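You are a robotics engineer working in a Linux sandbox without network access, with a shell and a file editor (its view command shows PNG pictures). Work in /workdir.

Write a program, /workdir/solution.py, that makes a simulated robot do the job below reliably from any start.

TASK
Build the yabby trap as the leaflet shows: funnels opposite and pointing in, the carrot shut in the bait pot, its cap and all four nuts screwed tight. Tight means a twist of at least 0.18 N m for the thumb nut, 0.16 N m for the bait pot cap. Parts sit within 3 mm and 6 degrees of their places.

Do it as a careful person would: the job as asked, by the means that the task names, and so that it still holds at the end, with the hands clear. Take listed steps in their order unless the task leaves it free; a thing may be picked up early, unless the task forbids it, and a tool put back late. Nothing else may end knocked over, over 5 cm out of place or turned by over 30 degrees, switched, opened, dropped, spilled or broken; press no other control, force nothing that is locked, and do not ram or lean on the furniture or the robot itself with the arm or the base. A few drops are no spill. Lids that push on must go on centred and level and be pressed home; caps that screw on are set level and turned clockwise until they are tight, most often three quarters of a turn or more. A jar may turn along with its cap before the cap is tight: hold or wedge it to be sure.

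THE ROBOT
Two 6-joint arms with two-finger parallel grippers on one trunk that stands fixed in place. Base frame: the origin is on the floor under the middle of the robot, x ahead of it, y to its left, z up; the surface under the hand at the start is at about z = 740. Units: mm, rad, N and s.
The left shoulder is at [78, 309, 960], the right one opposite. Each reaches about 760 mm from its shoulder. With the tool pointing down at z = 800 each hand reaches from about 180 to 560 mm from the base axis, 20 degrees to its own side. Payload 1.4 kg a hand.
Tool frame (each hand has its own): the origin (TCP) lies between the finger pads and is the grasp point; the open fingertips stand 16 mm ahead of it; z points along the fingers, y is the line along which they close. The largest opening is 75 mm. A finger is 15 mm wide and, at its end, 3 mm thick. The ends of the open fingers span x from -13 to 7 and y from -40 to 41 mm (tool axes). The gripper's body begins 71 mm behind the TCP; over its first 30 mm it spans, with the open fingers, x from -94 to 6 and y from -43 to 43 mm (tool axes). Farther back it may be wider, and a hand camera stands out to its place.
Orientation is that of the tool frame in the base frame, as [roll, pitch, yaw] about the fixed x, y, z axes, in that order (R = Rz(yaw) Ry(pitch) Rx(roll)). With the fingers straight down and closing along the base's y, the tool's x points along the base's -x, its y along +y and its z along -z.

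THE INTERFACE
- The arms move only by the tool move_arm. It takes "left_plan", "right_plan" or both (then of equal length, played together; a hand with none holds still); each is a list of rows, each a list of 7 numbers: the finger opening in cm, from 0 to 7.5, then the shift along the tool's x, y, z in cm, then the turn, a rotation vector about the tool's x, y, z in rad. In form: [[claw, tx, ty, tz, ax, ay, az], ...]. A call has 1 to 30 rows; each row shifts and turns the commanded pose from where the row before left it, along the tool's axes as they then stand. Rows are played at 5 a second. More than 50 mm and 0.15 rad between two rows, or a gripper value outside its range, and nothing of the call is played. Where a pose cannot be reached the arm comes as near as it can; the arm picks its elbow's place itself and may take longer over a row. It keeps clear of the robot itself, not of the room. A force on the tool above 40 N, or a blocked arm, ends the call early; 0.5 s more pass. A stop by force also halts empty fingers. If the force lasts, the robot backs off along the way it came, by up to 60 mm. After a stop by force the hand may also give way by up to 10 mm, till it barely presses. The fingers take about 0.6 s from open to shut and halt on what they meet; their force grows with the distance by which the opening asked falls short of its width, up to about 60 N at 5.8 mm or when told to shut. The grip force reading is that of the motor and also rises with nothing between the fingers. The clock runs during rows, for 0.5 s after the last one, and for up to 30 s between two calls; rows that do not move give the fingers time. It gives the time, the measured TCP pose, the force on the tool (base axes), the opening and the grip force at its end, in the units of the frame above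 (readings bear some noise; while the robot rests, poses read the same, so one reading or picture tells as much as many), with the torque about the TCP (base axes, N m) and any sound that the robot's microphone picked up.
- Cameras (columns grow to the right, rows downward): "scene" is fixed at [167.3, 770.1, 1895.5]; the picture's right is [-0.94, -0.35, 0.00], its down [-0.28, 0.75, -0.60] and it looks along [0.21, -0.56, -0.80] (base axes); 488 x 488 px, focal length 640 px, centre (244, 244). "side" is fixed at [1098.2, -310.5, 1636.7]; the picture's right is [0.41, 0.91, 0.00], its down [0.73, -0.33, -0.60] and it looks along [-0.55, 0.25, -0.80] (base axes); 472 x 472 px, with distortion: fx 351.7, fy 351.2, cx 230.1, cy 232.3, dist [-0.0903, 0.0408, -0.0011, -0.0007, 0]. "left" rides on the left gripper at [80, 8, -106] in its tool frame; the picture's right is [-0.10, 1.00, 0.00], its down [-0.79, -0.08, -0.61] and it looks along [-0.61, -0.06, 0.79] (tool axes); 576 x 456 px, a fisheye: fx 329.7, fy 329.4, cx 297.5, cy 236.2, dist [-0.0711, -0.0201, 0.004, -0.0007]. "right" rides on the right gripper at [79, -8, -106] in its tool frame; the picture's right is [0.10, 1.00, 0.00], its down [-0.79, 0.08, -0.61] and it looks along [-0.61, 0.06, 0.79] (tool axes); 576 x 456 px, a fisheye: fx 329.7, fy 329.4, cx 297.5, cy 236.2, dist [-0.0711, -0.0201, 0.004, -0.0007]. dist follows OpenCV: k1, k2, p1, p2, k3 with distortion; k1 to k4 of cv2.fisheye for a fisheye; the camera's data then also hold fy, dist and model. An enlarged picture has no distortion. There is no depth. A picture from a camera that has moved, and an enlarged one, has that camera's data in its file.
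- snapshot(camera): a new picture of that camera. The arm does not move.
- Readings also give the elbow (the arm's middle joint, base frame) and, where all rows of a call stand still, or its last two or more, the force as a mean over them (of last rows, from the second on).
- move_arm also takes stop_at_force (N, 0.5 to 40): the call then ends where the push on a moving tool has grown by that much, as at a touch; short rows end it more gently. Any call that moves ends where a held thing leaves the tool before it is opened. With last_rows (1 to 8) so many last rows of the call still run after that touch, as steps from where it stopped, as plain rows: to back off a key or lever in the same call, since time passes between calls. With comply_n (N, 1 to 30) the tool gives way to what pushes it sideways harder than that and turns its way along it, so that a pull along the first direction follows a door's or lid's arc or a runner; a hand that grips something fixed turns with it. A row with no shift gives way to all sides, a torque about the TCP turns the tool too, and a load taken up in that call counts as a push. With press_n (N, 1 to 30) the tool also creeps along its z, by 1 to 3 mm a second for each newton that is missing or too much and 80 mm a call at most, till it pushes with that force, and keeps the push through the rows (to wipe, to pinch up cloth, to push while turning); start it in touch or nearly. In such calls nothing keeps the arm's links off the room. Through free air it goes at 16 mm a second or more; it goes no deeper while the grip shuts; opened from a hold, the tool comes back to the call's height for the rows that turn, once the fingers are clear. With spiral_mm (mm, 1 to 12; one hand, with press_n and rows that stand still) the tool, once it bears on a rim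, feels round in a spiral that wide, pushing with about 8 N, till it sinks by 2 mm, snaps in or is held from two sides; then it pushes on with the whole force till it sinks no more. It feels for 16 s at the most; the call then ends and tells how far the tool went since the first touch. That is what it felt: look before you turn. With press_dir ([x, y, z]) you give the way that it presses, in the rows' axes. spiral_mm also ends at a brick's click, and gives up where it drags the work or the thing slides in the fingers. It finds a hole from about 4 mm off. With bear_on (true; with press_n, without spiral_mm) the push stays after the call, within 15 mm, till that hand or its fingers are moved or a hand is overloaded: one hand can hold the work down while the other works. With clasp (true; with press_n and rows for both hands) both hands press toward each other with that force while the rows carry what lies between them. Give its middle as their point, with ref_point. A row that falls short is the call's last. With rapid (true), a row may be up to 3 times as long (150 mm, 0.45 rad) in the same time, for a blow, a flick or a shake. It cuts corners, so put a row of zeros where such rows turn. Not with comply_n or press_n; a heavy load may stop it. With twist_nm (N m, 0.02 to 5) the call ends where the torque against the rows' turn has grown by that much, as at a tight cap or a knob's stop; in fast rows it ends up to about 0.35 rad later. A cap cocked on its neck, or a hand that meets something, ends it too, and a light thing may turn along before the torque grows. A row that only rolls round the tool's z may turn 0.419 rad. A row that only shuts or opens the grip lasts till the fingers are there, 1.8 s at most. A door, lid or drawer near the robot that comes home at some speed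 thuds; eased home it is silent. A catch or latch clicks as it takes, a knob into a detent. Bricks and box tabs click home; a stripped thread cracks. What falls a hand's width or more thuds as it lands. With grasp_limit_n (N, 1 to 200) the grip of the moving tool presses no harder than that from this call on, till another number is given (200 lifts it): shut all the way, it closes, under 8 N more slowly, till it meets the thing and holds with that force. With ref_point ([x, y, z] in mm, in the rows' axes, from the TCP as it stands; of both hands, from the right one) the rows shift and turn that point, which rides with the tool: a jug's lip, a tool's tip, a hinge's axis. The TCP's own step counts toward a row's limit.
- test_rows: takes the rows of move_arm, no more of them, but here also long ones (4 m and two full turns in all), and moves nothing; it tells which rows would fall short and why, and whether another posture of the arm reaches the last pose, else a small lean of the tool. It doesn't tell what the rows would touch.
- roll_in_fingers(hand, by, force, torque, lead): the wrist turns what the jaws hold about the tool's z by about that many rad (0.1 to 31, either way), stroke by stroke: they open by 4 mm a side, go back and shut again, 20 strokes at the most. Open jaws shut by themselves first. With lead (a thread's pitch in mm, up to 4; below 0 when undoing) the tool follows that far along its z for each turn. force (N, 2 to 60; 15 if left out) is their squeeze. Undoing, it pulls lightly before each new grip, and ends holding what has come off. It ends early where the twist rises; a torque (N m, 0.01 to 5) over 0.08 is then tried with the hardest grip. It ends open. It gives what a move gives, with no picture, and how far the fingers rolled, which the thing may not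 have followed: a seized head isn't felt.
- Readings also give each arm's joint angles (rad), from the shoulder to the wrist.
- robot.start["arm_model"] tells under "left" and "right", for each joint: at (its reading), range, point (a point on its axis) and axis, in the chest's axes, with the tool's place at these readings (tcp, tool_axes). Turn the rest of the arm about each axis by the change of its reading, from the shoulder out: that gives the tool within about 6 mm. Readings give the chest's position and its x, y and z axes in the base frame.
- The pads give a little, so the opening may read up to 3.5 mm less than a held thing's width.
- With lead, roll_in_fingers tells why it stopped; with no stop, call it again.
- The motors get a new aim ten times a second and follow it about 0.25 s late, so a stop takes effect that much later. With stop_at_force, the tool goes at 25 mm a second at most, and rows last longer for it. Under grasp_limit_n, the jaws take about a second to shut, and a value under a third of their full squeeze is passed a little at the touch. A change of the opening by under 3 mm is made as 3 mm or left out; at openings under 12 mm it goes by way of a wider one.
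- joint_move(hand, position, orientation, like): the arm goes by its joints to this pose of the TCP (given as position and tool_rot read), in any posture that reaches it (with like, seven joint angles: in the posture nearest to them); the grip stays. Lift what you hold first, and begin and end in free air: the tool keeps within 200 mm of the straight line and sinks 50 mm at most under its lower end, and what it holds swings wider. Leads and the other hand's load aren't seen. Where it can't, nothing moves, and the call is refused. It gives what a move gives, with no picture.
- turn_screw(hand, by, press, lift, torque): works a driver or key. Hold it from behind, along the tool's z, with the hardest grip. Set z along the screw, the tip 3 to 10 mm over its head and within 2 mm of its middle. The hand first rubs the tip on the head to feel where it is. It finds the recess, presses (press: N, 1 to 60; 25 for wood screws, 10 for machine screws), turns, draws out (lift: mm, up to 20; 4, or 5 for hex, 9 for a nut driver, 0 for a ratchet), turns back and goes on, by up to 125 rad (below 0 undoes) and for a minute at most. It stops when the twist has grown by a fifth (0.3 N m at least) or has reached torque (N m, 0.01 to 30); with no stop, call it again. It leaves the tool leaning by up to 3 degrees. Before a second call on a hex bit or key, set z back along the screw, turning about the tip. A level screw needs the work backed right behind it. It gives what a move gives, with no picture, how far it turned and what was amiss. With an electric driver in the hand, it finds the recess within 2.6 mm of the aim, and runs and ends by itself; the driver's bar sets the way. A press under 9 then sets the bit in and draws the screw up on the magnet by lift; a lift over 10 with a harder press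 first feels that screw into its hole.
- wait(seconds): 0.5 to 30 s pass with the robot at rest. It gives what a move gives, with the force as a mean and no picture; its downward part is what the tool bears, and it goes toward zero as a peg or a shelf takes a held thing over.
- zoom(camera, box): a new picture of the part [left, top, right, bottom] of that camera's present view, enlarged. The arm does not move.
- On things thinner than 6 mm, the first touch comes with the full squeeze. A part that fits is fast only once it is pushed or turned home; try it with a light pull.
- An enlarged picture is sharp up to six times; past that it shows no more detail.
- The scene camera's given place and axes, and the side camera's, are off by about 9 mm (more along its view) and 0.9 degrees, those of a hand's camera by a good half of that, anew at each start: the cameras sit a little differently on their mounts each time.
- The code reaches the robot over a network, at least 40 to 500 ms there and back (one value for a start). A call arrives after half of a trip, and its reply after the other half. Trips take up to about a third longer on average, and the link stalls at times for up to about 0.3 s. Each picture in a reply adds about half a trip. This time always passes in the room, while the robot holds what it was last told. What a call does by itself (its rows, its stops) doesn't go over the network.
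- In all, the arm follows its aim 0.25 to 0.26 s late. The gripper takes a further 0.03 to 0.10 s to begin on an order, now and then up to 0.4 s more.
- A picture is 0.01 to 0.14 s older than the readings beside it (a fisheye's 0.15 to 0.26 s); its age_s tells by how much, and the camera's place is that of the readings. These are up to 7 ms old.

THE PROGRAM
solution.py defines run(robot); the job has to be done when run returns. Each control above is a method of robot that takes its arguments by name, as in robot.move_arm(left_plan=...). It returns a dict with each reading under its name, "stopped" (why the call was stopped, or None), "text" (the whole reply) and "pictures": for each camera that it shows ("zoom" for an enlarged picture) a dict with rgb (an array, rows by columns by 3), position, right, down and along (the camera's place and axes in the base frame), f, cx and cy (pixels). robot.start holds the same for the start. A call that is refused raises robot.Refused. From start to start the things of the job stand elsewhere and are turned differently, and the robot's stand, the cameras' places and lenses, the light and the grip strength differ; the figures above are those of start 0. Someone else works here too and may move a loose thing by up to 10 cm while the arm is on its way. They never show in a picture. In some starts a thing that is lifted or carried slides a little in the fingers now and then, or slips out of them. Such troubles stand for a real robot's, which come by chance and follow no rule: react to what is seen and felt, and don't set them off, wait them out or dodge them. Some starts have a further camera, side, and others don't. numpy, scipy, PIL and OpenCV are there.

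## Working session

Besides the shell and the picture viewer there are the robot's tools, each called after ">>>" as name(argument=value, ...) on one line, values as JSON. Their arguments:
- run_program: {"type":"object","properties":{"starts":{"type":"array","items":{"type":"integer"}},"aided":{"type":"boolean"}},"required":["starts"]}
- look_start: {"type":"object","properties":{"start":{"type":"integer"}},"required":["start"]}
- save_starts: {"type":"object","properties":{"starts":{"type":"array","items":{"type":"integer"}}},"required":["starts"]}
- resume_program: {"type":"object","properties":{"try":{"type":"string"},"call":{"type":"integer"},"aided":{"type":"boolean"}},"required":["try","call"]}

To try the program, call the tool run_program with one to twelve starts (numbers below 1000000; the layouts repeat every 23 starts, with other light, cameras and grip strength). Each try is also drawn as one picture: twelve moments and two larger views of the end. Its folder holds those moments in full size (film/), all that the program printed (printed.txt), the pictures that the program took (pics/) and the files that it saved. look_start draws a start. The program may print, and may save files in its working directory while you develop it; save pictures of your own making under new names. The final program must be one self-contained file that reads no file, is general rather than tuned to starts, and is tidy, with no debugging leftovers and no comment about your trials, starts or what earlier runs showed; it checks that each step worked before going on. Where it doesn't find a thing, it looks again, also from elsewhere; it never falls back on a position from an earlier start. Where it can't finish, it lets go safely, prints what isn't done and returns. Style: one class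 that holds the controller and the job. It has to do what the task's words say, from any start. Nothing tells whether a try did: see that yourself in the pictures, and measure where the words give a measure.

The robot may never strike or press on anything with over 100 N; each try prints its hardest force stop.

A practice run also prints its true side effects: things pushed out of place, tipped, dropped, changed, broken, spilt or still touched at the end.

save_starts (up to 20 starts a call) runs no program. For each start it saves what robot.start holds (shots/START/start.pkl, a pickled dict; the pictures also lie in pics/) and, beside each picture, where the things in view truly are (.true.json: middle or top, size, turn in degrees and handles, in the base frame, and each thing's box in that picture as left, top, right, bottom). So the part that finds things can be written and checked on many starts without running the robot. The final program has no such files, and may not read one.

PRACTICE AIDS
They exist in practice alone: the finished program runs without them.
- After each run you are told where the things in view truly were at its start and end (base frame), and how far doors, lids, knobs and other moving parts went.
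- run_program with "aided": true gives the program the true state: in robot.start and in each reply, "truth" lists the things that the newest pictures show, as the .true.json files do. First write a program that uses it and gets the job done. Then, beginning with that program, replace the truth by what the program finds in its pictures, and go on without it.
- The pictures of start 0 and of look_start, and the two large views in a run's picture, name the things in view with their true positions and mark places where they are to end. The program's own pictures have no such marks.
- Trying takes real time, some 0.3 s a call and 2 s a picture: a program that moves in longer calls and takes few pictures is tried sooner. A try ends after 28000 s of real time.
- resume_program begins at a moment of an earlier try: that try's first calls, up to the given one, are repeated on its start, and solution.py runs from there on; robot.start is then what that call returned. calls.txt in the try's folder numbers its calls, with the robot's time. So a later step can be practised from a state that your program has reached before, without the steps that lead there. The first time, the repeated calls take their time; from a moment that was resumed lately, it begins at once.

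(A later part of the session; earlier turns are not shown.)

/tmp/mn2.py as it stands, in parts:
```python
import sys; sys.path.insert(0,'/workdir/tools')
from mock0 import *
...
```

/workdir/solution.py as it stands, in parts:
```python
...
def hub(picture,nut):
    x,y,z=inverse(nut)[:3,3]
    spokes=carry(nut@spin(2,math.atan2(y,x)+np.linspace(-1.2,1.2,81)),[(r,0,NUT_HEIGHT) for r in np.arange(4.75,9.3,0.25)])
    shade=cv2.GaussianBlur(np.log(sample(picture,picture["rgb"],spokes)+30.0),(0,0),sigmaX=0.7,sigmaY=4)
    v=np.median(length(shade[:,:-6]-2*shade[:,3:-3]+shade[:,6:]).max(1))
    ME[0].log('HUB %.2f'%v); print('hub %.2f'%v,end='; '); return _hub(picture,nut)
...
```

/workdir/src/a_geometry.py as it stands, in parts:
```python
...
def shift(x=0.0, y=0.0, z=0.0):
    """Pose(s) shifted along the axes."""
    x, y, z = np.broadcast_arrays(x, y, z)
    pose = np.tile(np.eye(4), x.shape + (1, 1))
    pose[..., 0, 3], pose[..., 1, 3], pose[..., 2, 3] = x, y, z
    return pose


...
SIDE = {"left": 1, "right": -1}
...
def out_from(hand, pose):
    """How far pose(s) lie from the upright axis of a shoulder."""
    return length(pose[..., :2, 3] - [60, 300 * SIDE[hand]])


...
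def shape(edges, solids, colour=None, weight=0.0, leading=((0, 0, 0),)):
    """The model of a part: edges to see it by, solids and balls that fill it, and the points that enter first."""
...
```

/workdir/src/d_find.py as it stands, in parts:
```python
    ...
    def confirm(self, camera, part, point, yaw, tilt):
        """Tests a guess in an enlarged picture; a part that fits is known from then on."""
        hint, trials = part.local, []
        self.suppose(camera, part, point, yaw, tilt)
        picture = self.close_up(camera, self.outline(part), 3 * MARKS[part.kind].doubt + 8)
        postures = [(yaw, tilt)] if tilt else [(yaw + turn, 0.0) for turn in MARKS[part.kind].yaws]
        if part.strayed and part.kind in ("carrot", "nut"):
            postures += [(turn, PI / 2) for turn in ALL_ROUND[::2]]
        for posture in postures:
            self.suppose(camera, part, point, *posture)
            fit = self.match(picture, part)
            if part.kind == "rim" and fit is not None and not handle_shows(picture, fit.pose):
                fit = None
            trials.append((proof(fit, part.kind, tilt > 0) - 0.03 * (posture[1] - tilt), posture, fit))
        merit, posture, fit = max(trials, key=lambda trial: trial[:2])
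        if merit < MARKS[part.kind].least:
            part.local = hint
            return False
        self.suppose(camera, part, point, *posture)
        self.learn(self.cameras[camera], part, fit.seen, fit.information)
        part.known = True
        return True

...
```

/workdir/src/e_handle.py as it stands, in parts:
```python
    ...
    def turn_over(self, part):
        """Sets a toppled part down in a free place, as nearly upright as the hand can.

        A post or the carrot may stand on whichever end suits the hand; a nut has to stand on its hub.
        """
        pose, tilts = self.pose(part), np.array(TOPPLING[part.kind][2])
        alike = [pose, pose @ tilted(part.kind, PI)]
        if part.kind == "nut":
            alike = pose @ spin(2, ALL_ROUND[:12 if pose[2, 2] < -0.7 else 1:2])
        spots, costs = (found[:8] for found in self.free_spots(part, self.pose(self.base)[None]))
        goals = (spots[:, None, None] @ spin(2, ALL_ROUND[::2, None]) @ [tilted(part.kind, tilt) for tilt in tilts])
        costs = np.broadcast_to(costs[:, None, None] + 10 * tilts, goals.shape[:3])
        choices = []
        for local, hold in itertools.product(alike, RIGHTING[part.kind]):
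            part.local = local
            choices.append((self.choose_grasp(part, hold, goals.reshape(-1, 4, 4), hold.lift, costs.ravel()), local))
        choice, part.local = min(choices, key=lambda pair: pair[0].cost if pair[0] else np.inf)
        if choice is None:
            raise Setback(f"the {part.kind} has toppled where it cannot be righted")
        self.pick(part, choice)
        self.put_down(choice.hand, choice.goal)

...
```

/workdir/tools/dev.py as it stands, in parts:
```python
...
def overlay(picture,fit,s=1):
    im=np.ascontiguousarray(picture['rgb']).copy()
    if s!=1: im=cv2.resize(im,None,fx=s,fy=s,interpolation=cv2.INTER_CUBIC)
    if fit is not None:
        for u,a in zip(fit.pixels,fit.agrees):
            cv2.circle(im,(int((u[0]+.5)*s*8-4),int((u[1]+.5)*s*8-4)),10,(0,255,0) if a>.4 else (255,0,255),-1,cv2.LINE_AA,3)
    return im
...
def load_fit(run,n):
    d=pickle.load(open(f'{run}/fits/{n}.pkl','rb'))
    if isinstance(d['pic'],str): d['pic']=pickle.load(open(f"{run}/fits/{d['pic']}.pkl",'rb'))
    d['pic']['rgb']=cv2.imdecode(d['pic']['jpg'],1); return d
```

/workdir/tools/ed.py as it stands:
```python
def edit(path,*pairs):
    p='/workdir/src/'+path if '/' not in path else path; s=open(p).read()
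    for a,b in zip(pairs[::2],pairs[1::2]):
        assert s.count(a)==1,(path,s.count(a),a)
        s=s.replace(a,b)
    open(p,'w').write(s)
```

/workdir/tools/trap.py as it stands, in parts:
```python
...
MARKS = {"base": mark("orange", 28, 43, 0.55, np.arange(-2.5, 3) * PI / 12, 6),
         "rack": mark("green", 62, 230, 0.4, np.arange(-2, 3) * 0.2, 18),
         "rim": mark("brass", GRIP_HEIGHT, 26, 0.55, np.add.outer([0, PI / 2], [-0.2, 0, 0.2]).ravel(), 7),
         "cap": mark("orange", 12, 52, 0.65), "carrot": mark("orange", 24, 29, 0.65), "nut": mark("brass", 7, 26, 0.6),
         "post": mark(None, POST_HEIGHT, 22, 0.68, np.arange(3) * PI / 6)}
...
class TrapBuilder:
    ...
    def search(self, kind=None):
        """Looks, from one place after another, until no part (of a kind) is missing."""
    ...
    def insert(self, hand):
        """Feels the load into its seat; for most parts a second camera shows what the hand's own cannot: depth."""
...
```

```bash
cd /workdir; sed -n '543,563p' runs/053_start370/log.txt | cut -c1-200; ls runs/053_start370/pics | tail -25; cat /tmp/mont.py | head -30; sed -n '/^MARKS/,/^$/p;/^def proof/,/^$/p;/^def guesses/,/^$/p' src/b_vision.py
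```

```text
 238  391  > lose nut@355,-129 
 238  391  < lose the nut  
 238  391  > search
 238  391   > look scene
 239  391    fit 287 scene base match 0.90 level 0.89 n 115 surprise 0.2 stout 0.0 move [ 0.   0.  -0.  -0.  -0.   0.1]
 239  391    > confirm scene nut@355,-129 [467.23 340.56 747.00] 0.00 0.00
 240  391     fit 288 scene nut match 0.21 level 0.19 n 8 surprise 0.4 stout 0.0 move [-0.   0.  -0.   1.5  1.4 -0. ] LOW
 240  391     fit 289 scene nut match 0.58 level 0.42 n 9 surprise 2.2 stout 0.0 move [-3.3 -0.   0.   0.  10.9  1. ]
 240  391     fit 290 scene nut match 0.57 level 0.34 n 9 surprise 2.8 stout 0.0 move [25.3  0.   0.  -0.1 11.7  6.9]
 240  391     fit 291 scene nut match 0.47 level 0.41 n 9 surprise 0.8 stout 0.0 move [ 6.6 -0.  -0.   0.  -1.4  1.4]
 240  391     fit 292 scene nut match 0.39 level 0.33 n 11 surprise 0.8 stout 0.0 move [ 7.6  0.  -0.   0.  -0.8 -0. ] LOW
 240  391     fit 293 scene nut match 0.43 level 0.46 n 12 surprise 1.0 stout 0.0 move [-3.8 -0.  -0.   0.  -3.   1. ] LOW
 240  391     fit 294 scene nut match 0.71 level 0.75 n 11 surprise 2.3 stout 0.0 move [ -3.7   0.   -0.    0.  -11.2   5. ]
 240  391     fit 295 scene nut match 0.48 level 0.32 n 12 surprise 2.3 stout 0.0 move [  2.4   0.   -0.    0.  -10.8  -5.3]
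 240  391     fit 296 scene nut match 0.37 level 0.22 n 14 surprise 2.7 stout 0.0 move [23.5 -0.   0.  -0.1 -6.1 -7.8] LOW
 240  391     fit 297 scene nut match 0.62 level 0.46 n 10 surprise 2.9 stout 0.0 move [ -2.6   0.    0.    0.    0.6 -13.7]
 240  391     fit 298 scene nut match 0.31 level 0.33 n 13 surprise 2.2 stout 0.0 move [  0.    0.    0.    0.    0.8 -11. ] LOW
 240  391     fit 299 scene nut none
 240  391     fit 300 scene nut match 0.34 level 0.37 n 12 surprise 1.3 stout 0.0 move [ 0.5 -0.   0.   0.   1.6 -4.9] LOW
 240  391    < confirm True 
 240  391  > recheck
276_side.png
277_scene.json
277_scene.png
278_side.json
278_side.png
279_scene.json
279_scene.png
280_side.json
280_side.png
281_scene.json
281_scene.png
282_side.json
282_side.png
283_scene.json
283_scene.png
284_side.json
284_side.png
285_scene.json
285_scene.png
286_side.json
286_side.png
287_scene.json
287_scene.png
288_side.json
288_side.png
import sys,glob,os,cv2,numpy as np
run,a,b=sys.argv[1],int(sys.argv[2]),int(sys.argv[3]); cols=int(sys.argv[4]) if len(sys.argv)>4 else 8; size=int(sys.argv[5]) if len(sys.argv)>5 else 200
flt=sys.argv[6].split(',') if len(sys.argv)>6 else None
fs=sorted((int(os.path.basename(f).split('_')[0]),f) for f in glob.glob(f'/workdir/runs/{run}/pics/*.png'))
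fs=[(n,f) for n,f in fs if a<=n<=b and (flt is None or any(x in os.path.basename(f) for x in flt))]
ims=[]
for n,f in fs:
    im=cv2.imread(f); h,w=im.shape[:2]; s=size/max(h,w); im=cv2.resize(im,None,fx=s,fy=s,interpolation=cv2.INTER_AREA)
    c=np.zeros((size,size,3),np.uint8); c[:im.shape[0],:im.shape[1]]=im
    cv2.putText(c,os.path.basename(f)[:-4],(2,12),0,.42,(0,0,0),3); cv2.putText(c,os.path.basename(f)[:-4],(2,12),0,.42,(0,255,255),1); ims.append(c)
while len(ims)%cols: ims.append(np.zeros_like(ims[0]))
cv2.imwrite('/workdir/v/z.png',np.vstack([np.hstack(ims[i:i+cols]) for i in range(0,len(ims),cols)])); print(len(fs))
MARKS = {"base": mark("orange", 28, 43, 0.55, np.arange(-2.5, 3) * PI / 12, 6),
         "rack": mark("green", 62, 230, 0.4, np.arange(-2, 3) * 0.2, 18),
         "rim": mark("brass", GRIP_HEIGHT, 26, 0.55, np.add.outer([0, PI / 2], [-0.2, 0, 0.2]).ravel(), 7),
         "cap": mark("orange", 12, 52, 0.65), "carrot": mark("orange", 24, 29, 0.65), "nut": mark("brass", 7, 26, 0.6),
         "post": mark(None, POST_HEIGHT, 22, 0.68, np.arange(3) * PI / 6)}

def proof(fit, kind, lying=False):
    """How well a fit proves a part; a standing post has to show its ends, as any rod or leg has upright edges."""
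    if fit is None:
        return 0.0
    return min(fit.match, fit.level_match + 0.25 * lying if kind == "post" else 1) - 0.006 * fit.surprise ** 2

def guesses(picture, eye, kind, known, strayed):
    """Marks, yaws and tilts at which a picture suggests a part, beside some known solids; the likeliest first."""
    if kind == "post":
        in_turn = itertools.zip_longest(post_tops(picture, eye), lying_posts(picture, eye) if strayed else [])
        return [guess for pair in in_turn for guess in pair if guess]
    sign, found = MARKS[kind], []
    rgb, seen = top_view(picture, eye, sign.height)
    orange = seen & (likeness(rgb, "orange") > 0.6)
    mask = seen & (likeness(rgb, sign.colour) > 0.5) & (orange == (sign.colour == "orange"))
    rays = carry(inverse(eye) @ shift(z=TABLE + sign.height), CELLS[mask])
    mask[mask] = ~hidden(2 * rays, [(inverse(eye) @ pose, half + 3) for pose, half in known], OPEN_VIEW.balls)
    mask = cv2.morphologyEx(mask.astype(np.uint8), cv2.MORPH_OPEN, np.ones((2, 2)), anchor=(0, 0))
    mask = cv2.morphologyEx(mask, cv2.MORPH_CLOSE, disc(sign.width / 3.5))
    for contour in cv2.findContours(mask, cv2.RETR_EXTERNAL, cv2.CHAIN_APPROX_NONE)[0]:
        rim = CELLS[contour[:, 0, 1], contour[:, 0, 0], :2]
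        middle, sides, angle = cv2.minAreaRect(rim)
        misfit, yaw = abs(min(sides) + CELL - sign.width) / sign.width, 0.0
        if kind == "rim":
            # Seen from aside, the lying grip is drawn out along the line of sight.
            stretch = math.dist((*middle, TABLE + sign.height), eye[:3, 3]) / (eye[2, 3] - TABLE - sign.height)
            size = np.sort(sides) + CELL
            misfit = length(size / size.clip([26, 56], np.multiply([26, 62], stretch)) - 1)
            yaw = math.radians(angle)
        if misfit > (0.65 if strayed and kind != "rim" else 0.35):
            continue
        if kind == "rack":
            funnels = orange & (cv2.fillConvexPoly(np.zeros_like(mask), cv2.convexHull(contour), 1) > 0)
            if not funnels.any():
                continue
            x, y = CELLS[funnels].mean(0)[:2] - middle
            yaw = math.atan2(-x, y)
        found.append((misfit, ((*middle, TABLE + sign.height), yaw, 0.0)))
    return [guess for _, guess in sorted(found)]
```

```bash
cd /workdir; python3 - <<'E'
import sys; sys.path.insert(0,'tools')
from dev import *
ims=[]
for n in (287,294):
    d=load_fit('runs/053_start370',n); im=overlay(d['pic'],d['fit']); ims.append(cv2.resize(im,(600,600)))
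cv2.imwrite('v/z.png',np.hstack(ims)[...,::-1])
E
ls runs/053_start370/fits | grep '^p2[34]'
```

```text
p231right.pkl
p237right.pkl
p239scene.pkl
p23right.pkl
p240scene.pkl
p241scene.pkl
p242side.pkl
p243scene.pkl
p244side.pkl
p245scene.pkl
p246side.pkl
p247scene.pkl
p248side.pkl
p249scene.pkl
p24right.pkl
```

View /workdir/v/z.png

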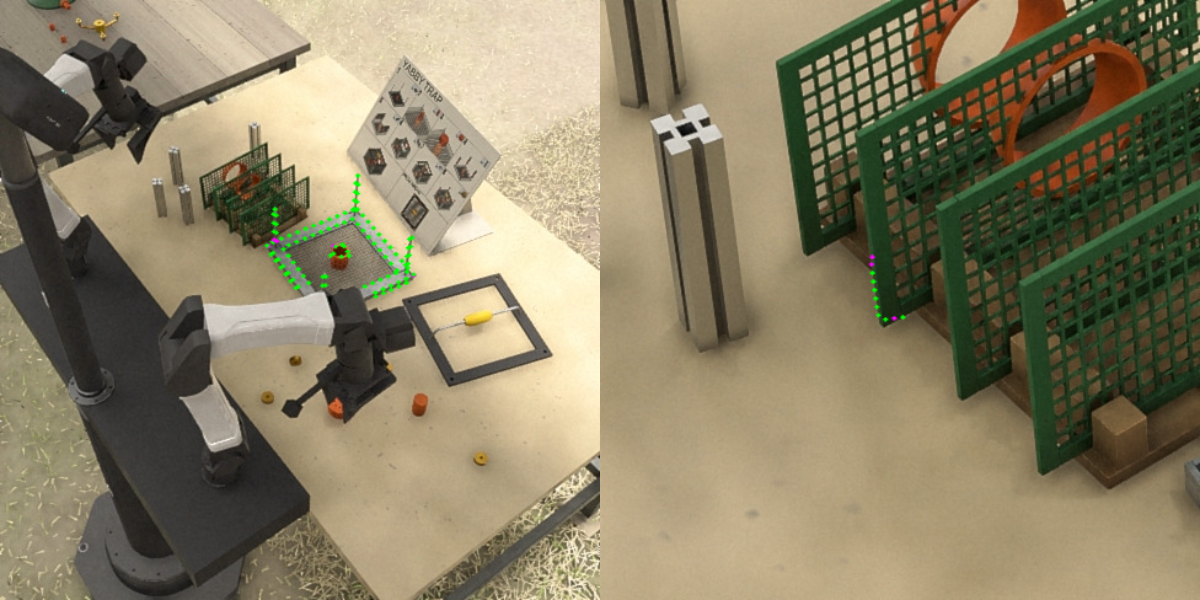

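```bash
cd /workdir; sed -n '1,250p' src/b_vision.py
```

```text
# ------------------------------------------------------------------ pictures

OPEN_VIEW = SimpleNamespace(solids=[], balls=np.zeros((0, 4)))


def camera_pose(picture):
    pose = shift(*picture["position"])
    left, _, right = np.linalg.svd(np.array([picture["right"], picture["down"], picture["along"]]).T)
    pose[:3, :3] = left @ right
    return pose


def project(picture, points):
    """Pixels (column, row) of points given in the camera's axes."""
    aside = length(points[..., :2]) + 1e-9
    angle = np.arctan2(aside, points[..., 2])
    terms = picture.get("dist")
    if picture.get("model") == "fisheye":
        angle = np.minimum(angle, 1.5)
        radius = angle * np.polyval([*terms[::-1], 1], angle ** 2)
    else:
        radius = np.tan(np.minimum(angle, 1.45))
        if terms is not None:
            square = np.minimum(radius ** 2, 1.2)
            radius = radius * (1 + terms[0] * square + terms[1] * square ** 2)
    focal = [picture["f"], picture.get("fy", picture["f"])]
    return points[..., :2] * (radius / aside)[..., None] * focal + [picture["cx"] - 0.5, picture["cy"] - 0.5]


def in_picture(picture, points, border=3):
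    rows, columns = picture["rgb"].shape[:2]
    pixels = project(picture, points)
    inside = (pixels > border).all(-1) & (pixels < [columns - 1 - border, rows - 1 - border]).all(-1)
    return inside & (points[..., 2] > 0.48 * length(points))


def ramp(values, low, high):
    return np.clip((values - low) / (high - low), 0, 1)


def likeness(rgb, colour):
    """From 0 to 1, how much each pixel is green, orange or brass."""
    red, green, blue = np.moveaxis(rgb.astype(np.float32) + 6, -1, 0)
    if colour == "green":
        return ramp((green - red) / (green + red), -0.04, 0.22)
    if colour == "orange":
        return ramp((red - green) / (red + green), 0.08, 0.32)
    return ramp((green - blue) / (green + blue), 0.14, 0.42)


def features(picture, colour):
    """The channels in which a part's edges are sought."""
    cache = picture.setdefault("features", {})
    if colour not in cache:
        rgb = picture["rgb"].astype(np.float32)
        if colour:
            cache[colour] = (likeness(rgb, colour) * 100)[..., None]
        else:
            red, green, blue = np.moveaxis(rgb, -1, 0)
            cache[colour] = np.dstack([rgb.mean(2), red - blue, green - (red + blue) / 2])
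    return cache[colour]


def edge_points(picture, model, pose, scenery, spacing=7.0):
    """Points on the edges of a part (own axes) that show at this pose (camera axes).

    Returned with the edges' directions and a direction that leads out of the part.
    """
    eye = inverse(pose)[:3, 3]
    start, end, first, second, crease = np.moveaxis(model.edges, 1, 0)
    sight = eye - (start + end) / 2
    lit_first, lit_second = (first * sight).sum(1) > 0, (second * sight).sum(1) > 0
    shown = (lit_first != lit_second) | (lit_first & (crease[:, 0] > 0))
    start, end, outward = start[shown], end[shown], (first + second)[shown]
    span = length(np.diff(project(picture, carry(pose, np.stack([start, end], 1))), axis=1))[:, 0]
    total = np.r_[0, np.cumsum(np.minimum(span, 2500) / min(spacing, span.sum() / 14 + 0.1))]
    marks = np.arange(0.5, total[-1], 1.0)
    edge = np.searchsorted(total, marks) - 1
    part = (marks - total[edge]) / np.diff(total)[edge]
    along = (end - start)[edge]
    points = start[edge] + along * part[:, None]
    keep = in_picture(picture, carry(pose, points), 5)
    solids = scenery.solids + [(pose @ solid, half) for solid, half in model.solids]
    keep[keep] = ~hidden(carry(pose, points[keep]), solids, scenery.balls)
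    return points[keep], (along / length(along)[:, None])[keep], outward[edge][keep]


def edge_pixels(picture, pose, edges):
    """For edge points: pixels, outward normals, rates by a twist of the part, and pixels per mm."""
    points, along, outward = edges
    pixels = project(picture, carry(pose, points))
    by_point = np.stack([project(picture, carry(pose, points + step)) - pixels for step in np.eye(3) * 0.01], -1) * 100
    tangent = np.einsum("nij,nj->ni", by_point, along)
    normals = tangent[:, ::-1] * [1, -1] / (length(tangent)[:, None] + 1e-9)
    normals *= np.where(np.einsum("ni,nij,nj->n", normals, by_point, outward) < 0, -1, 1)[:, None]
    rates = np.concatenate([np.cross(points[:, None], by_point), by_point], -1)
    return pixels, normals, rates, length(np.einsum("ni,nij->nj", normals, by_point))


def edge_strength(change):
    """From the change of the channels along an outward normal (last axis)."""
    return np.maximum(-change[..., 0], 0) if change.shape[-1] == 1 else length(change)


def nearest_edges(channels, pixels, normals, reach):
    """How far along its normal each point has a likely edge, and that edge's clearness."""
    steps = np.arange(-reach - 2, reach + 3)
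    grid = (pixels[:, None, None] + steps[:, None, None] * normals[:, None, None]
            + np.arange(-2, 3)[:, None] * (normals[:, ::-1] * [1, -1])[:, None, None]).astype(np.float32)
    grid = grid.reshape(len(pixels), -1, 2)
    values = cv2.remap(channels, grid[..., 0], grid[..., 1], cv2.INTER_LINEAR, borderMode=cv2.BORDER_REPLICATE)
    values = values.reshape(len(pixels), len(steps), 5, -1).mean(2)
    strength = edge_strength(values[:, 2:] - values[:, :-2]) / 2
    before, middle, after = strength[:, :-2], strength[:, 1:-1], strength[:, 2:]
    merit = ((middle >= before) & (middle > after) & (middle > 2.5)) * np.minimum(middle, 25) ** 0.7
    merit = merit * np.exp(-2 * (steps[2:-2] / reach) ** 2)
    best = np.arange(len(pixels)), merit.argmax(1)
    bend = np.minimum(before[best] - 2 * middle[best] + after[best], -1e-6)
    offset = best[1] - reach + np.clip((before[best] - after[best]) / bend / 2, -0.5, 0.5)
    return offset, (merit[best] > 0) * np.minimum(middle[best] / 10, 1)


def likely_twists(channels, pixels, normals, rates, spread, count):
    """Searches the spread of a part's pose; gives the best twists and the search's grain in pixels."""
    root = np.linalg.cholesky(spread)
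    across = np.einsum("ni,nij->nj", normals, rates) @ root
    sizes = np.linalg.svd(across, compute_uv=False) / math.sqrt(len(pixels))
    grain = 1.5
    while np.prod(np.maximum(1, 3 * sizes / grain)) > 5000:
        grain *= 1.2
    if sizes[0] < 1.0:
        return [np.zeros(6)], grain
    small = cv2.GaussianBlur(channels, (0, 0), max(0.3 * grain, 0.7))
    small = cv2.resize(small, None, fx=1.4 / grain, fy=1.4 / grain, interpolation=cv2.INTER_AREA)
    small = small.reshape(small.shape[:2] + (-1,))
    down, right = np.gradient(small, axis=(0, 1))
    angles = np.arange(16) * PI / 8
    maps = []
    for angle in angles:
        facing = edge_strength(right * math.cos(angle) + down * math.sin(angle))
        sideways = length(down * math.cos(angle) - right * math.sin(angle))
        clear = np.maximum(facing - sideways, 0)
        maps.append(np.pad(cv2.GaussianBlur(clear / (clear + 8), (0, 0), 0.8), 1))
    maps = np.array(maps)
    chosen = np.arange(len(pixels))[::len(pixels) // 120 + 1]
    bins = np.round(np.arctan2(normals[chosen, 1], normals[chosen, 0]) * 8 / PI).astype(int) % 16
    moves = (rates[chosen] @ root * 1.4 / grain).reshape(-1, 6).T.astype(np.float32)
    origin = ((pixels[chosen] + 0.5) * 1.4 / grain + 1).astype(np.float32)

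    def merit(draws):
        cells = (origin + (draws.astype(np.float32) @ moves).reshape(len(draws), -1, 2)).astype(np.int32)
        found = maps[bins, cells[..., 1].clip(0, maps.shape[1] - 1), cells[..., 0].clip(0, maps.shape[2] - 1)]
        return found.mean(1) * np.exp(-0.008 * (draws ** 2).sum(1))

    axes = np.linalg.svd(across, full_matrices=False)[2]
    random = np.random.default_rng(0)
    widths = 1.4 * (sizes > 0.3 * grain)
    draws = random.normal(size=(int(np.prod(np.maximum(1, 3 * sizes / grain)) * 4) + 200, 6)) * widths @ axes
    scores, best = merit(draws), []
    while len(best) < count and scores.max() > 0.6 * (best[0][1] if best else 0):
        top = draws[scores.argmax()]
        near = top + random.normal(size=(150, 6)) * np.minimum(widths, 0.5 * grain / (sizes + 1e-9)) @ axes
        near = np.vstack([top, near])
        best.append((near[merit(near).argmax()], scores.max()))
        scores[length((draws - top) @ axes.T * sizes) < 2.5 * grain] = -1
    return [root @ draw for draw, _ in best], grain


def refine(picture, model, expected, spread, pose, scenery, grain):
    """Draws a pose onto the picture's edges; the part may look a little stouter or leaner than its model."""
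    channels, prior = features(picture, model.colour), np.linalg.inv(spread)
    reaches = [int(reach) for reach in grain * 2.5 * 0.62 ** np.arange(8) if reach > 4] + [4, 3, 3]
    stout = 0.0
    for round_, reach in enumerate(reaches):
        if round_ in (0, len(reaches) - 3):
            edges = edge_points(picture, model, pose, scenery)
            if len(edges[0]) < 8:
                return None
        pixels, normals, rates, scale = edge_pixels(picture, pose, edges)
        swell = np.hypot(0.55 if model.colour else 0.25, 0.18 * scale)
        offset, clearness = nearest_edges(channels, pixels + normals * (swell * stout)[:, None], normals, reach)
        across = np.einsum("ni,nij->nj", normals, rates)
        noise = np.hypot(max(0.18 * reach, 0.5), 0.12 * scale)
        away, miss, offset = twist(inverse(expected) @ pose), offset / noise, offset + swell * stout
        for soft in (3.0, 1.5, 1.5):
            weight = clearness / noise ** 2 / (1 + (miss / soft) ** 2) ** 2 * min(1, (60 / len(miss)) ** 0.5)
            share = weight * swell / (weight @ swell ** 2 + 1 / (1 + stout ** 2 / 2))
            weighted = weight[:, None] * (across - np.outer(swell, share @ across))
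            information, pull = weighted.T @ across, weighted.T @ offset
            step = np.linalg.solve(information + prior, pull - prior @ away)
            stout = share @ (offset - across @ step)
            miss = (offset - across @ step - swell * stout) / noise
        seen = pose @ motion(np.linalg.solve(information + prior * 1e-3, pull + prior @ step * 1e-3))
        pose = pose @ motion(step)
    agrees = clearness * np.exp(-miss ** 2 / 4)
    away = twist(inverse(expected) @ pose)
    level = np.abs(edges[1][:, 2]) < 0.5
    return SimpleNamespace(pose=pose, seen=seen, information=information, match=agrees.mean(), points=len(agrees),
                           level_match=agrees @ level / (level.sum() + 1),
                           surprise=math.sqrt(away @ prior @ away + stout ** 2), pixels=pixels, agrees=agrees)


def fit_edges(picture, model, expected, spread, scenery):
    """The pose (camera axes) near the expected one at which a part's edges best match the picture."""
    edges = edge_points(picture, model, expected, scenery)
    if len(edges[0]) < 8:
        return None
    pixels, normals, rates, _ = edge_pixels(picture, expected, edges)
    twists, grain = likely_twists(features(picture, model.colour), pixels, normals, rates, spread, 4)
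    fits = [refine(picture, model, expected, spread, expected @ motion(guess), scenery, grain) for guess in twists]
    return max(filter(None, fits), default=None,
               key=lambda fit: fit.match * min(1, fit.points / len(pixels)) ** 0.5 - 0.006 * fit.surprise ** 2)


# ------------------------------------------------------------------ first sight of things

CELL = 3.0
CELLS = np.moveaxis(np.mgrid[-150:1000:CELL, -850:850:CELL, 0:1][..., 0], 0, -1).astype(np.float32)


def mark(colour, height, width, least, yaws=(0,), doubt=4.0):
    """What shows a part in a top view, the least match that proves it, the yaws to try and the doubt in mm."""
    step = yaws[1] - yaws[0] if len(yaws) > 1 else 2e-4
    return SimpleNamespace(colour=colour, height=height, width=width, least=least, yaws=yaws, doubt=doubt,
                           sigmas=[1e-4, 1e-4, step / 2, 300, 300, 0.05])


MARKS = {"base": mark("orange", 28, 43, 0.55, np.arange(-2.5, 3) * PI / 12, 6),
         "rack": mark("green", 62, 230, 0.4, np.arange(-2, 3) * 0.2, 18),
         "rim": mark("brass", GRIP_HEIGHT, 26, 0.55, np.add.outer([0, PI / 2], [-0.2, 0, 0.2]).ravel(), 7),
         "cap": mark("orange", 12, 52, 0.65), "carrot": mark("orange", 24, 29, 0.65), "nut": mark("brass", 7, 26, 0.6),
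         "post": mark(None, POST_HEIGHT, 22, 0.68, np.arange(3) * PI / 6)}


def proof(fit, kind, lying=False):
    """How well a fit proves a part; a standing post has to show its ends, as any rod or leg has upright edges."""
    if fit is None:
        return 0.0
    return min(fit.match, fit.level_match + 0.25 * lying if kind == "post" else 1) - 0.006 * fit.surprise ** 2


def handle_shows(picture, rim):
    """Whether the yellow grip runs along the x axis of a rim at a pose (camera axes), and not across it."""
    ends = np.array([(x, y, GRIP_HEIGHT + z) for x in (-23, 23) for y, z in circle(9)])
    along, across = likeness(sample(picture, picture["rgb"], carry(rim @ QUARTERS[:2], ends)), "brass").mean(1)
    return along > max(0.45, across + 0.25)
```

```bash
cd /workdir; python3 - <<'E'
import glob,re
for f in sorted(glob.glob('runs/053_start*/log.txt')):
    L=open(f).read().split('\n'); i=0
    seen=False
    for i,l in enumerate(L):
        if 'TEST' in l: seen=True
        if seen and '> confirm' in l and ' nut@' in l:
            j=i+1; ms=[]
            while '< confirm' not in L[j]:
                m=re.search(r'fit (\d+) \w+ nut match ([\d.]+) level [\d.]+ n (\d+) surprise ([\d.]+)',L[j])
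                ms.append((float(m[2])-0.006*float(m[4])**2,int(m[3]),int(m[1])) if m else (0,0,0)); j+=1
            print(f[9:18],l.split('confirm')[1][:60],L[j].split()[-1],'flat %.2f n%d'%ms[0][:2],'lying',['%.2f n%d #%d'%m for m in sorted(ms[1:])[::-1][:2]])
E
```

```text
start361/  side nut@432,-284 [435.00 -283.00 747.00] 0.00 0.00 True flat 0.92 n20 lying ['0.81 n16 #102', '0.79 n20 #96']
start361/  scene nut@333,-30 [334.50 -31.00 747.00] 0.00 0.00 True flat 0.42 n21 lying ['0.88 n17 #184', '0.85 n19 #185']
start361/  side nut@432,-291 [436.50 -298.00 747.00] 0.00 0.00 True flat 0.35 n19 lying ['0.93 n12 #244', '0.93 n14 #243']
start364/  scene nut@340,-425 [340.50 -425.50 747.00] 0.00 0.00 True flat 0.87 n33 lying ['0.45 n22 #93', '0.43 n28 #92']
start364/  side nut@334,-268 [333.90 -263.20 747.00] 0.00 0.00 True flat 0.27 n27 lying ['0.92 n20 #183', '0.89 n20 #182']
start364/  scene nut@338,-428 [334.50 -422.50 747.00] 0.00 0.00 True flat 0.28 n33 lying ['0.80 n24 #244', '0.79 n24 #245']
start370/  scene nut@358,-123 [355.50 -124.00 747.00] 0.00 0.00 True flat 0.90 n19 lying ['0.90 n10 #104', '0.81 n9 #103']
start370/  scene nut@258,-169 [256.50 -176.50 747.00] 0.00 0.00 True flat 0.36 n29 lying ['0.93 n27 #206', '0.91 n18 #200']
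start370/  scene nut@355,-129 [467.23 340.56 747.00] 0.00 0.00 True flat 0.21 n8 lying ['0.68 n11 #294', '0.57 n10 #297']
start372/  side nut@359,-140 [358.50 -142.00 747.00] 0.00 0.00 True flat 0.92 n20 lying ['0.58 n17 #85', '0.54 n18 #84']
start372/  scene nut@378,-251 [376.50 -266.50 747.00] 0.00 0.00 True flat 0.78 n28 lying ['0.88 n21 #178', '0.85 n29 #172']
start372/  side nut@346,-147 [341.25 -147.25 747.00] 0.00 0.00 True flat 0.48 n20 lying ['0.93 n16 #272', '0.90 n15 #273']
start373/  scene nut@340,-39 [340.50 -40.00 747.00] 0.00 0.00 True flat 0.86 n24 lying ['0.80 n18 #102', '0.79 n18 #101']
start373/  side nut@317,-42 [313.50 -46.00 747.00] 0.00 0.00 True flat 0.93 n24 lying ['0.92 n24 #180', '0.89 n16 #174']
start373/  side nut@375,-250 [376.50 -247.00 747.00] 0.00 0.00 True flat 0.56 n25 lying ['0.96 n17 #222', '0.90 n25 #228']
start373/  scene nut@323,-32 [320.46 -45.22 747.00] 0.00 0.00 True flat 0.34 n24 lying ['0.93 n16 #338', '0.91 n16 #337']
start374/  side nut@392,-300 [391.50 -302.50 747.00] 0.00 0.00 True flat 0.91 n26 lying ['0.77 n17 #87', '0.74 n18 #86']
start374/  side nut@411,-304 [420.00 -305.50 747.00] 0.00 0.00 True flat 0.91 n26 lying ['0.78 n17 #152', '0.72 n18 #151']
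start374/  side nut@342,-150 [340.50 -164.50 747.00] 0.00 0.00 True flat 0.40 n28 lying ['0.91 n18 #247', '0.89 n26 #241']
start374/  side nut@392,-292 [394.50 -305.50 747.00] 0.00 0.00 True flat 0.41 n26 lying ['0.91 n18 #347', '0.91 n18 #348']
```

```bash
cd /workdir; python3 - <<'E'
import glob,re
for f in sorted(glob.glob('runs/0[345]*_start*/log.txt')):
    L=open(f).read().split('\n')
    for i,l in enumerate(L):
        if '> confirm' in l and ' carrot@' in l:
            j=i+1; ms=[]
            while j<len(L) and '< confirm' not in L[j]:
                m=re.search(r'fit (\d+) \w+ carrot match ([\d.]+) level [\d.]+ n (\d+) surprise ([\d.]+)',L[j])
                ms.append((float(m[2])-0.006*float(m[4])**2,int(m[3]),int(m[1])) if m else (0,0,0)); j+=1
            if len(ms)>3 and j<len(L): print(f[5:18],l.split('confirm')[1][:60],L[j].split()[-1],'flat %.2f n%d'%ms[0][:2],'lying',['%.2f n%d #%d'%m for m in sorted(ms[1:])[::-1][:2]])
E
grep -n "turn_over\|put_down\|> take" runs/053_start374/log.txt | cut -c1-200 | tail -22
```

```text
041_start327/  side carrot@324,0 353.69 12.84 0.00 True flat 0.95 n24 lying ['0.85 n29 #244', '0.81 n30 #243']
041_start328/  scene carrot@548,-305 493.70 -233.78 0.00 True flat 0.96 n36 lying ['0.58 n40 #168', '0.56 n46 #174']
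041_start345/  scene carrot@399,-442 444.24 -483.96 0.00 True flat 0.95 n34 lying ['0.72 n28 #187', '0.70 n28 #188']
041_start346/  side carrot@635,-406 593.28 -443.81 0.00 True flat 0.96 n38 lying ['0.53 n49 #257', '0.52 n45 #263']
558: 225  377   > turn_over nut@342,-170
559: 225  377    > take nut@342,-170 choice(right tilt 63 at [-7.5  0.  17.4] goal P(340 -181 742 y85 t9) cost 2.45)
568: 232  392    > put_down right P(340 -181 742 y85 t9)
582: 240  406   > take nut@335,-176 choice(right tilt 0 at [ 0.7 -0.7 19. ] goal P(340 -180 740 y62 t0) cost 0.93)
589: 247  419   > put_down right P(340 -180 740 y62 t0)
603: 256  428  > turn_over nut@396,-301
604: 256  428   > take nut@396,-301 choice(right tilt 153 at [-5.   0.  -7.5] goal P(396 -296 755 y135 t80) cost 18.31)
609: 262  444   > put_down right P(396 -296 755 y135 t80)
619: 270  457  < turn_over None cpu 4
668: 275  462   > turn_over nut@390,-292
669: 275  462    > take nut@390,-292 choice(right tilt 63 at [-7.5  0.  17.4] goal P(399 -301 742 y34 t9) cost 2.57)
679: 281  474    > put_down right P(399 -301 742 y34 t9)
693: 289  489   > take nut@401,-301 choice(right tilt 0 at [ 0.9 -0.5 19. ] goal P(400 -300 740 y34 t0) cost 0.90)
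728: 293  494   > turn_over nut@402,-299
729: 293  494    > take nut@402,-299 choice(right tilt 148 at [-5.7  0.  -7.1] goal P(395 -303 755 y-146 t80) cost 18.32)
736: 299  511    > put_down right P(395 -303 755 y-146 t80)
746: 309  527   < turn_over None cpu 4
747: 309  527   > turn_over nut@394,-303
748: 309  527    > take nut@394,-303 choice(right tilt 73 at [-8.3  0.  16.1] goal P(379 -298 744 y-46 t20) cost 4.36)
753: 315  540    > put_down right P(379 -298 744 y-46 t20)
764: 323  553   > take nut@379,-301 choice(right tilt 0 at [ 0.7  0.7 19. ] goal P(380 -300 740 y-46 t0) cost 0.91)
771: 329  564   > put_down right P(380 -300 740 y-46 t0)
```

```bash
cd /workdir; grep -l "turn_over carrot" runs/*/log.txt; grep -n "TEST\|turn_over\|put_down\|> take\|confirm" runs/053_start374/log.txt | cut -c1-200 | sed -n '14,50p'
```

```text
45:  15   12    < confirm True 
46:  15   12    > confirm right nut@0,0 [415.50 -80.50 747.00] 0.00 0.00
48:  16   12    < confirm True 
53:  18   19    > confirm right nut@0,0 [330.00 -403.00 747.00] 0.00 0.00
55:  19   19    < confirm True 
56:  19   19    > confirm right post@0,0 [ 507. -850.  852.] 0.00 0.00
60:  20   19    < confirm False 
63:  21   19   > confirm scene post@-2,3 [408. 284. 852.] 0.00 0.00
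67:  22   19   < confirm True 
68:  22   19   > confirm scene post@0,0 [477. 446. 852.] 0.00 0.00
72:  23   19   < confirm True 
73:  23   19   > confirm scene post@0,0 [426. 494. 852.] 0.00 0.00
77:  24   19   < confirm True 
78:  24   19   > confirm scene post@0,0 [414. 377. 852.] 0.00 0.00
82:  25   19   < confirm True 
112:  42   68  TEST 2
113:  42   68  > turn_over nut@387,-301
114:  42   68   > take nut@387,-301 choice(right tilt 153 at [-5.   0.  -7.5] goal P(395 -303 755 y-150 t80) cost 18.37)
119:  48   85   > put_down right P(395 -303 755 y-150 t80)
129:  56   99  < turn_over None cpu 4
130:  56   99  > turn_over nut@395,-309
131:  56   99   > take nut@395,-309 choice(right tilt 73 at [-8.3  0.  16.1] goal P(398 -299 744 y-35 t20) cost 4.40)
143:  65  113   > put_down right P(398 -299 744 y-35 t20)
162:  75  131    > confirm side nut@392,-300 [391.50 -302.50 747.00] 0.00 0.00
176:  76  131    < confirm True 
204:  78  131   > take nut@394,-300 choice(right tilt 0 at [ 1.  -0.3 19. ] goal P(400 -300 740 y23 t0) cost 0.93)
239:  82  136   > turn_over nut@394,-300
240:  82  136    > take nut@394,-300 choice(right tilt 153 at [-5.   0.  -7.5] goal P(395 -303 755 y-150 t80) cost 18.36)
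245:  88  150    > put_down right P(395 -303 755 y-150 t80)
251:  89  152    < put_down SETBACK the nut slipped out of the fingers
252:  89  152   < turn_over SETBACK the nut slipped out of the fingers
259:  92  156     > confirm side nut@411,-304 [420.00 -305.50 747.00] 0.00 0.00
273:  93  156     < confirm True 
302:  95  156   > take nut@422,-301 choice(right tilt 0 at [ 1.  0. 19.] goal P(420 -320 740 y0 t0) cost 0.95)
337: 100  162   > turn_over nut@421,-302
338: 100  162    > take nut@421,-302 choice(right tilt 148 at [-5.7  0.  -7.1] goal P(415 -297 755 y150 t80) cost 18.29)
345: 106  178    > put_down right P(415 -297 755 y150 t80)
```

```bash
cd /workdir; grep -n "TEST\|turn_over\|put_down\|> take\|confirm\|HUB" runs/053_start374/log.txt | cut -c1-200 | sed -n '50,85p'; grep -l "lying\|turn_over carrot\|turn_over post" runs/*/log.txt | head -20
```

```text
337: 100  162   > turn_over nut@421,-302
338: 100  162    > take nut@421,-302 choice(right tilt 148 at [-5.7  0.  -7.1] goal P(415 -297 755 y150 t80) cost 18.29)
345: 106  178    > put_down right P(415 -297 755 y150 t80)
355: 114  192   < turn_over None cpu 4
356: 114  192   > turn_over nut@410,-296
357: 114  192    > take nut@410,-296 choice(right tilt 95 at [-9.1  0.   0.2] goal P(414 -301 753 y10 t90) cost 16.37)
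362: 121  204    > put_down right P(414 -301 753 y10 t90)
370: 129  215   > turn_over nut@411,-303
371: 129  215    > take nut@411,-303 choice(right tilt 95 at [-9.1  0.   0.2] goal P(414 -299 753 y-12 t90) cost 16.34)
376: 135  223    > put_down right P(414 -299 753 y-12 t90)
384: 143  233   > turn_over nut@409,-298
385: 143  233    > take nut@409,-298 choice(right tilt 95 at [-9.1  0.   0.2] goal P(394 -300 753 y0 t90) cost 16.32)
390: 150  243    > put_down right P(394 -300 753 y0 t90)
404: 159  252  TEST 1
405: 159  252  > turn_over nut@340,-145
406: 159  252   > take nut@340,-145 choice(right tilt 130 at [-6.3  0.  -6.6] goal P(340 -154 755 y90 t80) cost 18.39)
416: 165  268   > put_down right P(340 -154 755 y90 t80)
428: 173  281  < turn_over None cpu 5
436: 175  287    > confirm side nut@342,-150 [340.50 -164.50 747.00] 0.00 0.00
450: 176  287    < confirm True 
477: 178  287   > turn_over nut@343,-149
478: 178  287    > take nut@343,-149 choice(right tilt 37 at [-6.3  0.  18.9] goal P(341 -160 742 y148 t9) cost 2.43)
485: 184  301    > put_down right P(341 -160 742 y148 t9)
493: 193  317     HUB 0.45
494: 193  317    < put_down SETBACK the nut lies upside down
495: 193  317   < turn_over SETBACK the nut lies upside down
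526: 195  317   > turn_over nut@340,-160
527: 195  317    > take nut@340,-160 choice(right tilt 153 at [-5.   0.  -7.5] goal P(340 -166 755 y-92 t80) cost 18.33)
532: 202  336    > put_down right P(340 -166 755 y-92 t80)
542: 211  350   < turn_over None cpu 5
543: 211  350   > turn_over nut@389,-301
544: 211  350    > take nut@389,-301 choice(right tilt 73 at [-8.3  0.  16.1] goal P(399 -298 744 y-45 t20) cost 4.34)
549: 217  364    > put_down right P(399 -298 744 y-45 t20)
557: 225  377     HUB 0.02
558: 225  377   > turn_over nut@342,-170
559: 225  377    > take nut@342,-170 choice(right tilt 63 at [-7.5  0.  17.4] goal P(340 -181 742 y85 t9) cost 2.45)
```

```bash
cd /workdir; cat > /tmp/e1.py <<'E'
import sys; sys.path.insert(0,'/workdir/tools')
from ed import edit
edit('e_handle.py','''        A post or the carrot may stand on whichever end suits the hand; a nut has to stand on its hub.
''','''        A post or the carrot may stand on whichever end suits the hand; a nut has to stand on its hub.
        A part that has to be laid down again gets its top toward the shoulder, from where it is easily stood up.
''','''        costs = np.broadcast_to(costs[:, None, None] + 10 * tilts, goals.shape[:3])
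        choices = []
''','''        hand, choices = min(SIDE, key=lambda hand: out_from(hand, pose)), []
        costs = costs[:, None, None] + 10 * tilts + out_from(hand, goals @ shift(z=1.5)) - out_from(hand, goals)
''')
edit('d_find.py','''        if merit < MARKS[part.kind].least:
''','''        if merit < MARKS[part.kind].least + 0.04 * (posture[1] - tilt):
''')
E
python3 /tmp/e1.py; tools/build.sh; cat /tmp/mn2.py; grep -n "def out_from" -A4 src/a_geometry.py
```

```text
import sys; sys.path.insert(0,'/workdir/tools')
from mock0 import *
import io
n=int(sys.argv[1]); os.chdir('/tmp/mockn%d'%n); LOG[0]=None; rng=np.random.default_rng(n+int(sys.argv[3]) if len(sys.argv)>3 else n)
for trial in range(int(sys.argv[2])):
    s=pickle.load(open('/tmp/mockn%d.pkl'%n,'rb')); ME[0]=s; nuts=[p for p in s.parts if p.kind=='nut']; nut=nuts[0]; B=s.pose(s.base)
    while True:
        x,y=rng.uniform(230,560),rng.uniform(-480,100)
        r=room_between(s.solids([nut])[len(TRUNK):],np.array([[x,y,752,13.]]),200)
        if r>1 and np.abs(carry(inverse(B),[(x,y,0)])[0,:2]).max()>140 and s.table_depth[cell_of(np.array([x,y,0]))]>0 and (trial%2 or np.abs(carry(inverse(B),[(x,y,0)])[0,:2]).max()<175): break
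    tilt=[0,PI/2,PI][trial%3]; yaw=rng.uniform(-PI,PI)
    s.rebase(nut,None,on_table(x,y,yaw)@tilted('nut',tilt),np.ones(6)*1e-3); steps=[]; t=time.process_time()
    try:
        with contextlib.redirect_stdout(io.StringIO()):
            for k in range(4):
                if s.pose(nut)[2,2]<.7: s.turn_over(nut); steps.append('%d,%d t%d'%(*s.pose(nut)[:2,3],np.degrees(np.arccos(s.pose(nut)[2,2]))))
            cs=[s.choose_grasp(nut,HOLDS['nut'],B@g,SEATS['nut'].rise) for g in SEATS['nut'].places]
        res=' '.join('-' if c is None else '%.1f'%c.cost for c in cs)
    except Setback as e: res='SETBACK %s'%e
    print('%d,%d gap %.0f tilt %.0f yaw %.0f'%(x,y,r,np.degrees(tilt),np.degrees(yaw)),steps,res,'cpu %.0f'%(time.process_time()-t),flush=True)
156:def out_from(hand, pose):
157-    """How far pose(s) lie from the upright axis of a shoulder."""
158-    return length(pose[..., :2, 3] - [60, 300 * SIDE[hand]])
159-
160-
```

```bash
cd /workdir; (python3 /tmp/mn2.py 5 15 > /tmp/o5.txt 2>&1 &) ; python3 /tmp/mn2.py 19 15 > /tmp/o19.txt 2>&1; sleep 20; cat /tmp/o5.txt /tmp/o19.txt
```

```text
495,-11 gap 30 tilt 0 yaw 6 [] - - - - cpu 4
324,-448 gap 102 tilt 90 yaw -42 ['319,-440 t0'] 1.9 1.5 0.9 1.4 cpu 1
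474,-88 gap 9 tilt 180 yaw 66 ['439,-240 t180', '327,-443 t90', '325,-442 t90', '325,-442 t90'] - - - - cpu 16
441,-417 gap 61 tilt 0 yaw 69 [] 1.9 1.5 1.0 1.4 cpu 0
362,-159 gap 19 tilt 90 yaw -7 ['443,-235 t90', '440,-240 t0'] 1.9 1.5 0.9 1.4 cpu 3
546,-295 gap 122 tilt 180 yaw -35 ['326,-444 t90', '324,-443 t90', '324,-443 t90', '324,-443 t90'] - - - - cpu 6
276,-174 gap 34 tilt 0 yaw -87 [] 2.7 2.6 2.5 2.6 cpu 5
392,-159 gap 19 tilt 90 yaw -142 ['446,-239 t90', '439,-240 t0'] 1.9 1.5 0.9 1.4 cpu 3
489,65 gap 24 tilt 180 yaw -45 ['437,-248 t90', '445,-238 t90', '440,-240 t0'] 1.9 1.5 1.0 1.4 cpu 13
463,-281 gap 59 tilt 0 yaw 117 [] 1.9 1.5 1.0 1.4 cpu 0
244,-172 gap 32 tilt 90 yaw -8 ['300,-459 t0'] 1.9 1.5 1.0 1.4 cpu 2
504,-468 gap 139 tilt 180 yaw 20 ['362,-467 t90', '359,-460 t0'] 1.9 1.5 1.0 1.4 cpu 5
476,74 gap 11 tilt 0 yaw -74 [] 7.7 7.4 7.8 - cpu 6
245,-470 gap 162 tilt 90 yaw -91 ['279,-499 t0'] 1.9 1.5 1.0 1.4 cpu 1
480,-2 gap 15 tilt 180 yaw -6 ['439,-248 t90', '445,-237 t90', '440,-240 t0'] 1.9 1.5 0.9 1.4 cpu 14
487,-167 gap 36 tilt 0 yaw -68 [] 2.9 1.3 1.0 1.3 cpu 1
532,58 gap 49 tilt 90 yaw -23 ['316,244 t90', '305,237 t90', '305,237 t90', '305,237 t90'] - - - - cpu 4
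486,-167 gap 35 tilt 180 yaw -14 ['382,-428 t90', '380,-419 t0'] 1.8 1.5 1.0 1.4 cpu 6
544,-266 gap 149 tilt 0 yaw 53 [] 1.8 1.5 1.4 1.4 cpu 0
394,-157 gap 11 tilt 90 yaw 3 ['285,-402 t90', '285,-402 t90', '285,-402 t90', '285,-402 t90'] - - - - cpu 3
242,-182 gap 35 tilt 180 yaw -145 ['279,-399 t180', '279,-391 t90', '279,-399 t0'] 1.9 1.5 0.9 1.5 cpu 11
473,-149 gap 14 tilt 0 yaw -19 [] 4.5 1.3 1.0 1.3 cpu 2
331,-191 gap 4 tilt 90 yaw 6 ['440,-246 t90', '446,-239 t90', '440,-240 t0'] 1.8 1.5 0.9 1.4 cpu 3
490,24 gap 25 tilt 180 yaw 167 ['359,240 t180', '328,258 t90', '325,258 t90', '325,258 t90'] - - - - cpu 16
495,-302 gap 104 tilt 0 yaw 19 [] 1.8 1.5 1.0 1.4 cpu 0
497,53 gap 32 tilt 90 yaw 135 [] SETBACK the nut has toppled where it cannot be righted cpu 1
324,-366 gap 48 tilt 180 yaw -144 ['307,-403 t90', '305,-402 t90', '305,-402 t90', '305,-402 t90'] - - - - cpu 6
477,-83 gap 12 tilt 0 yaw 149 [] - 7.7 7.4 7.7 cpu 6
310,-458 gap 139 tilt 90 yaw 42 ['299,-460 t0'] 1.9 1.5 0.9 1.4 cpu 1
352,-167 gap 21 tilt 180 yaw -122 ['439,-239 t180', '347,-424 t90', '341,-419 t0'] 1.8 1.5 1.0 1.4 cpu 15
```

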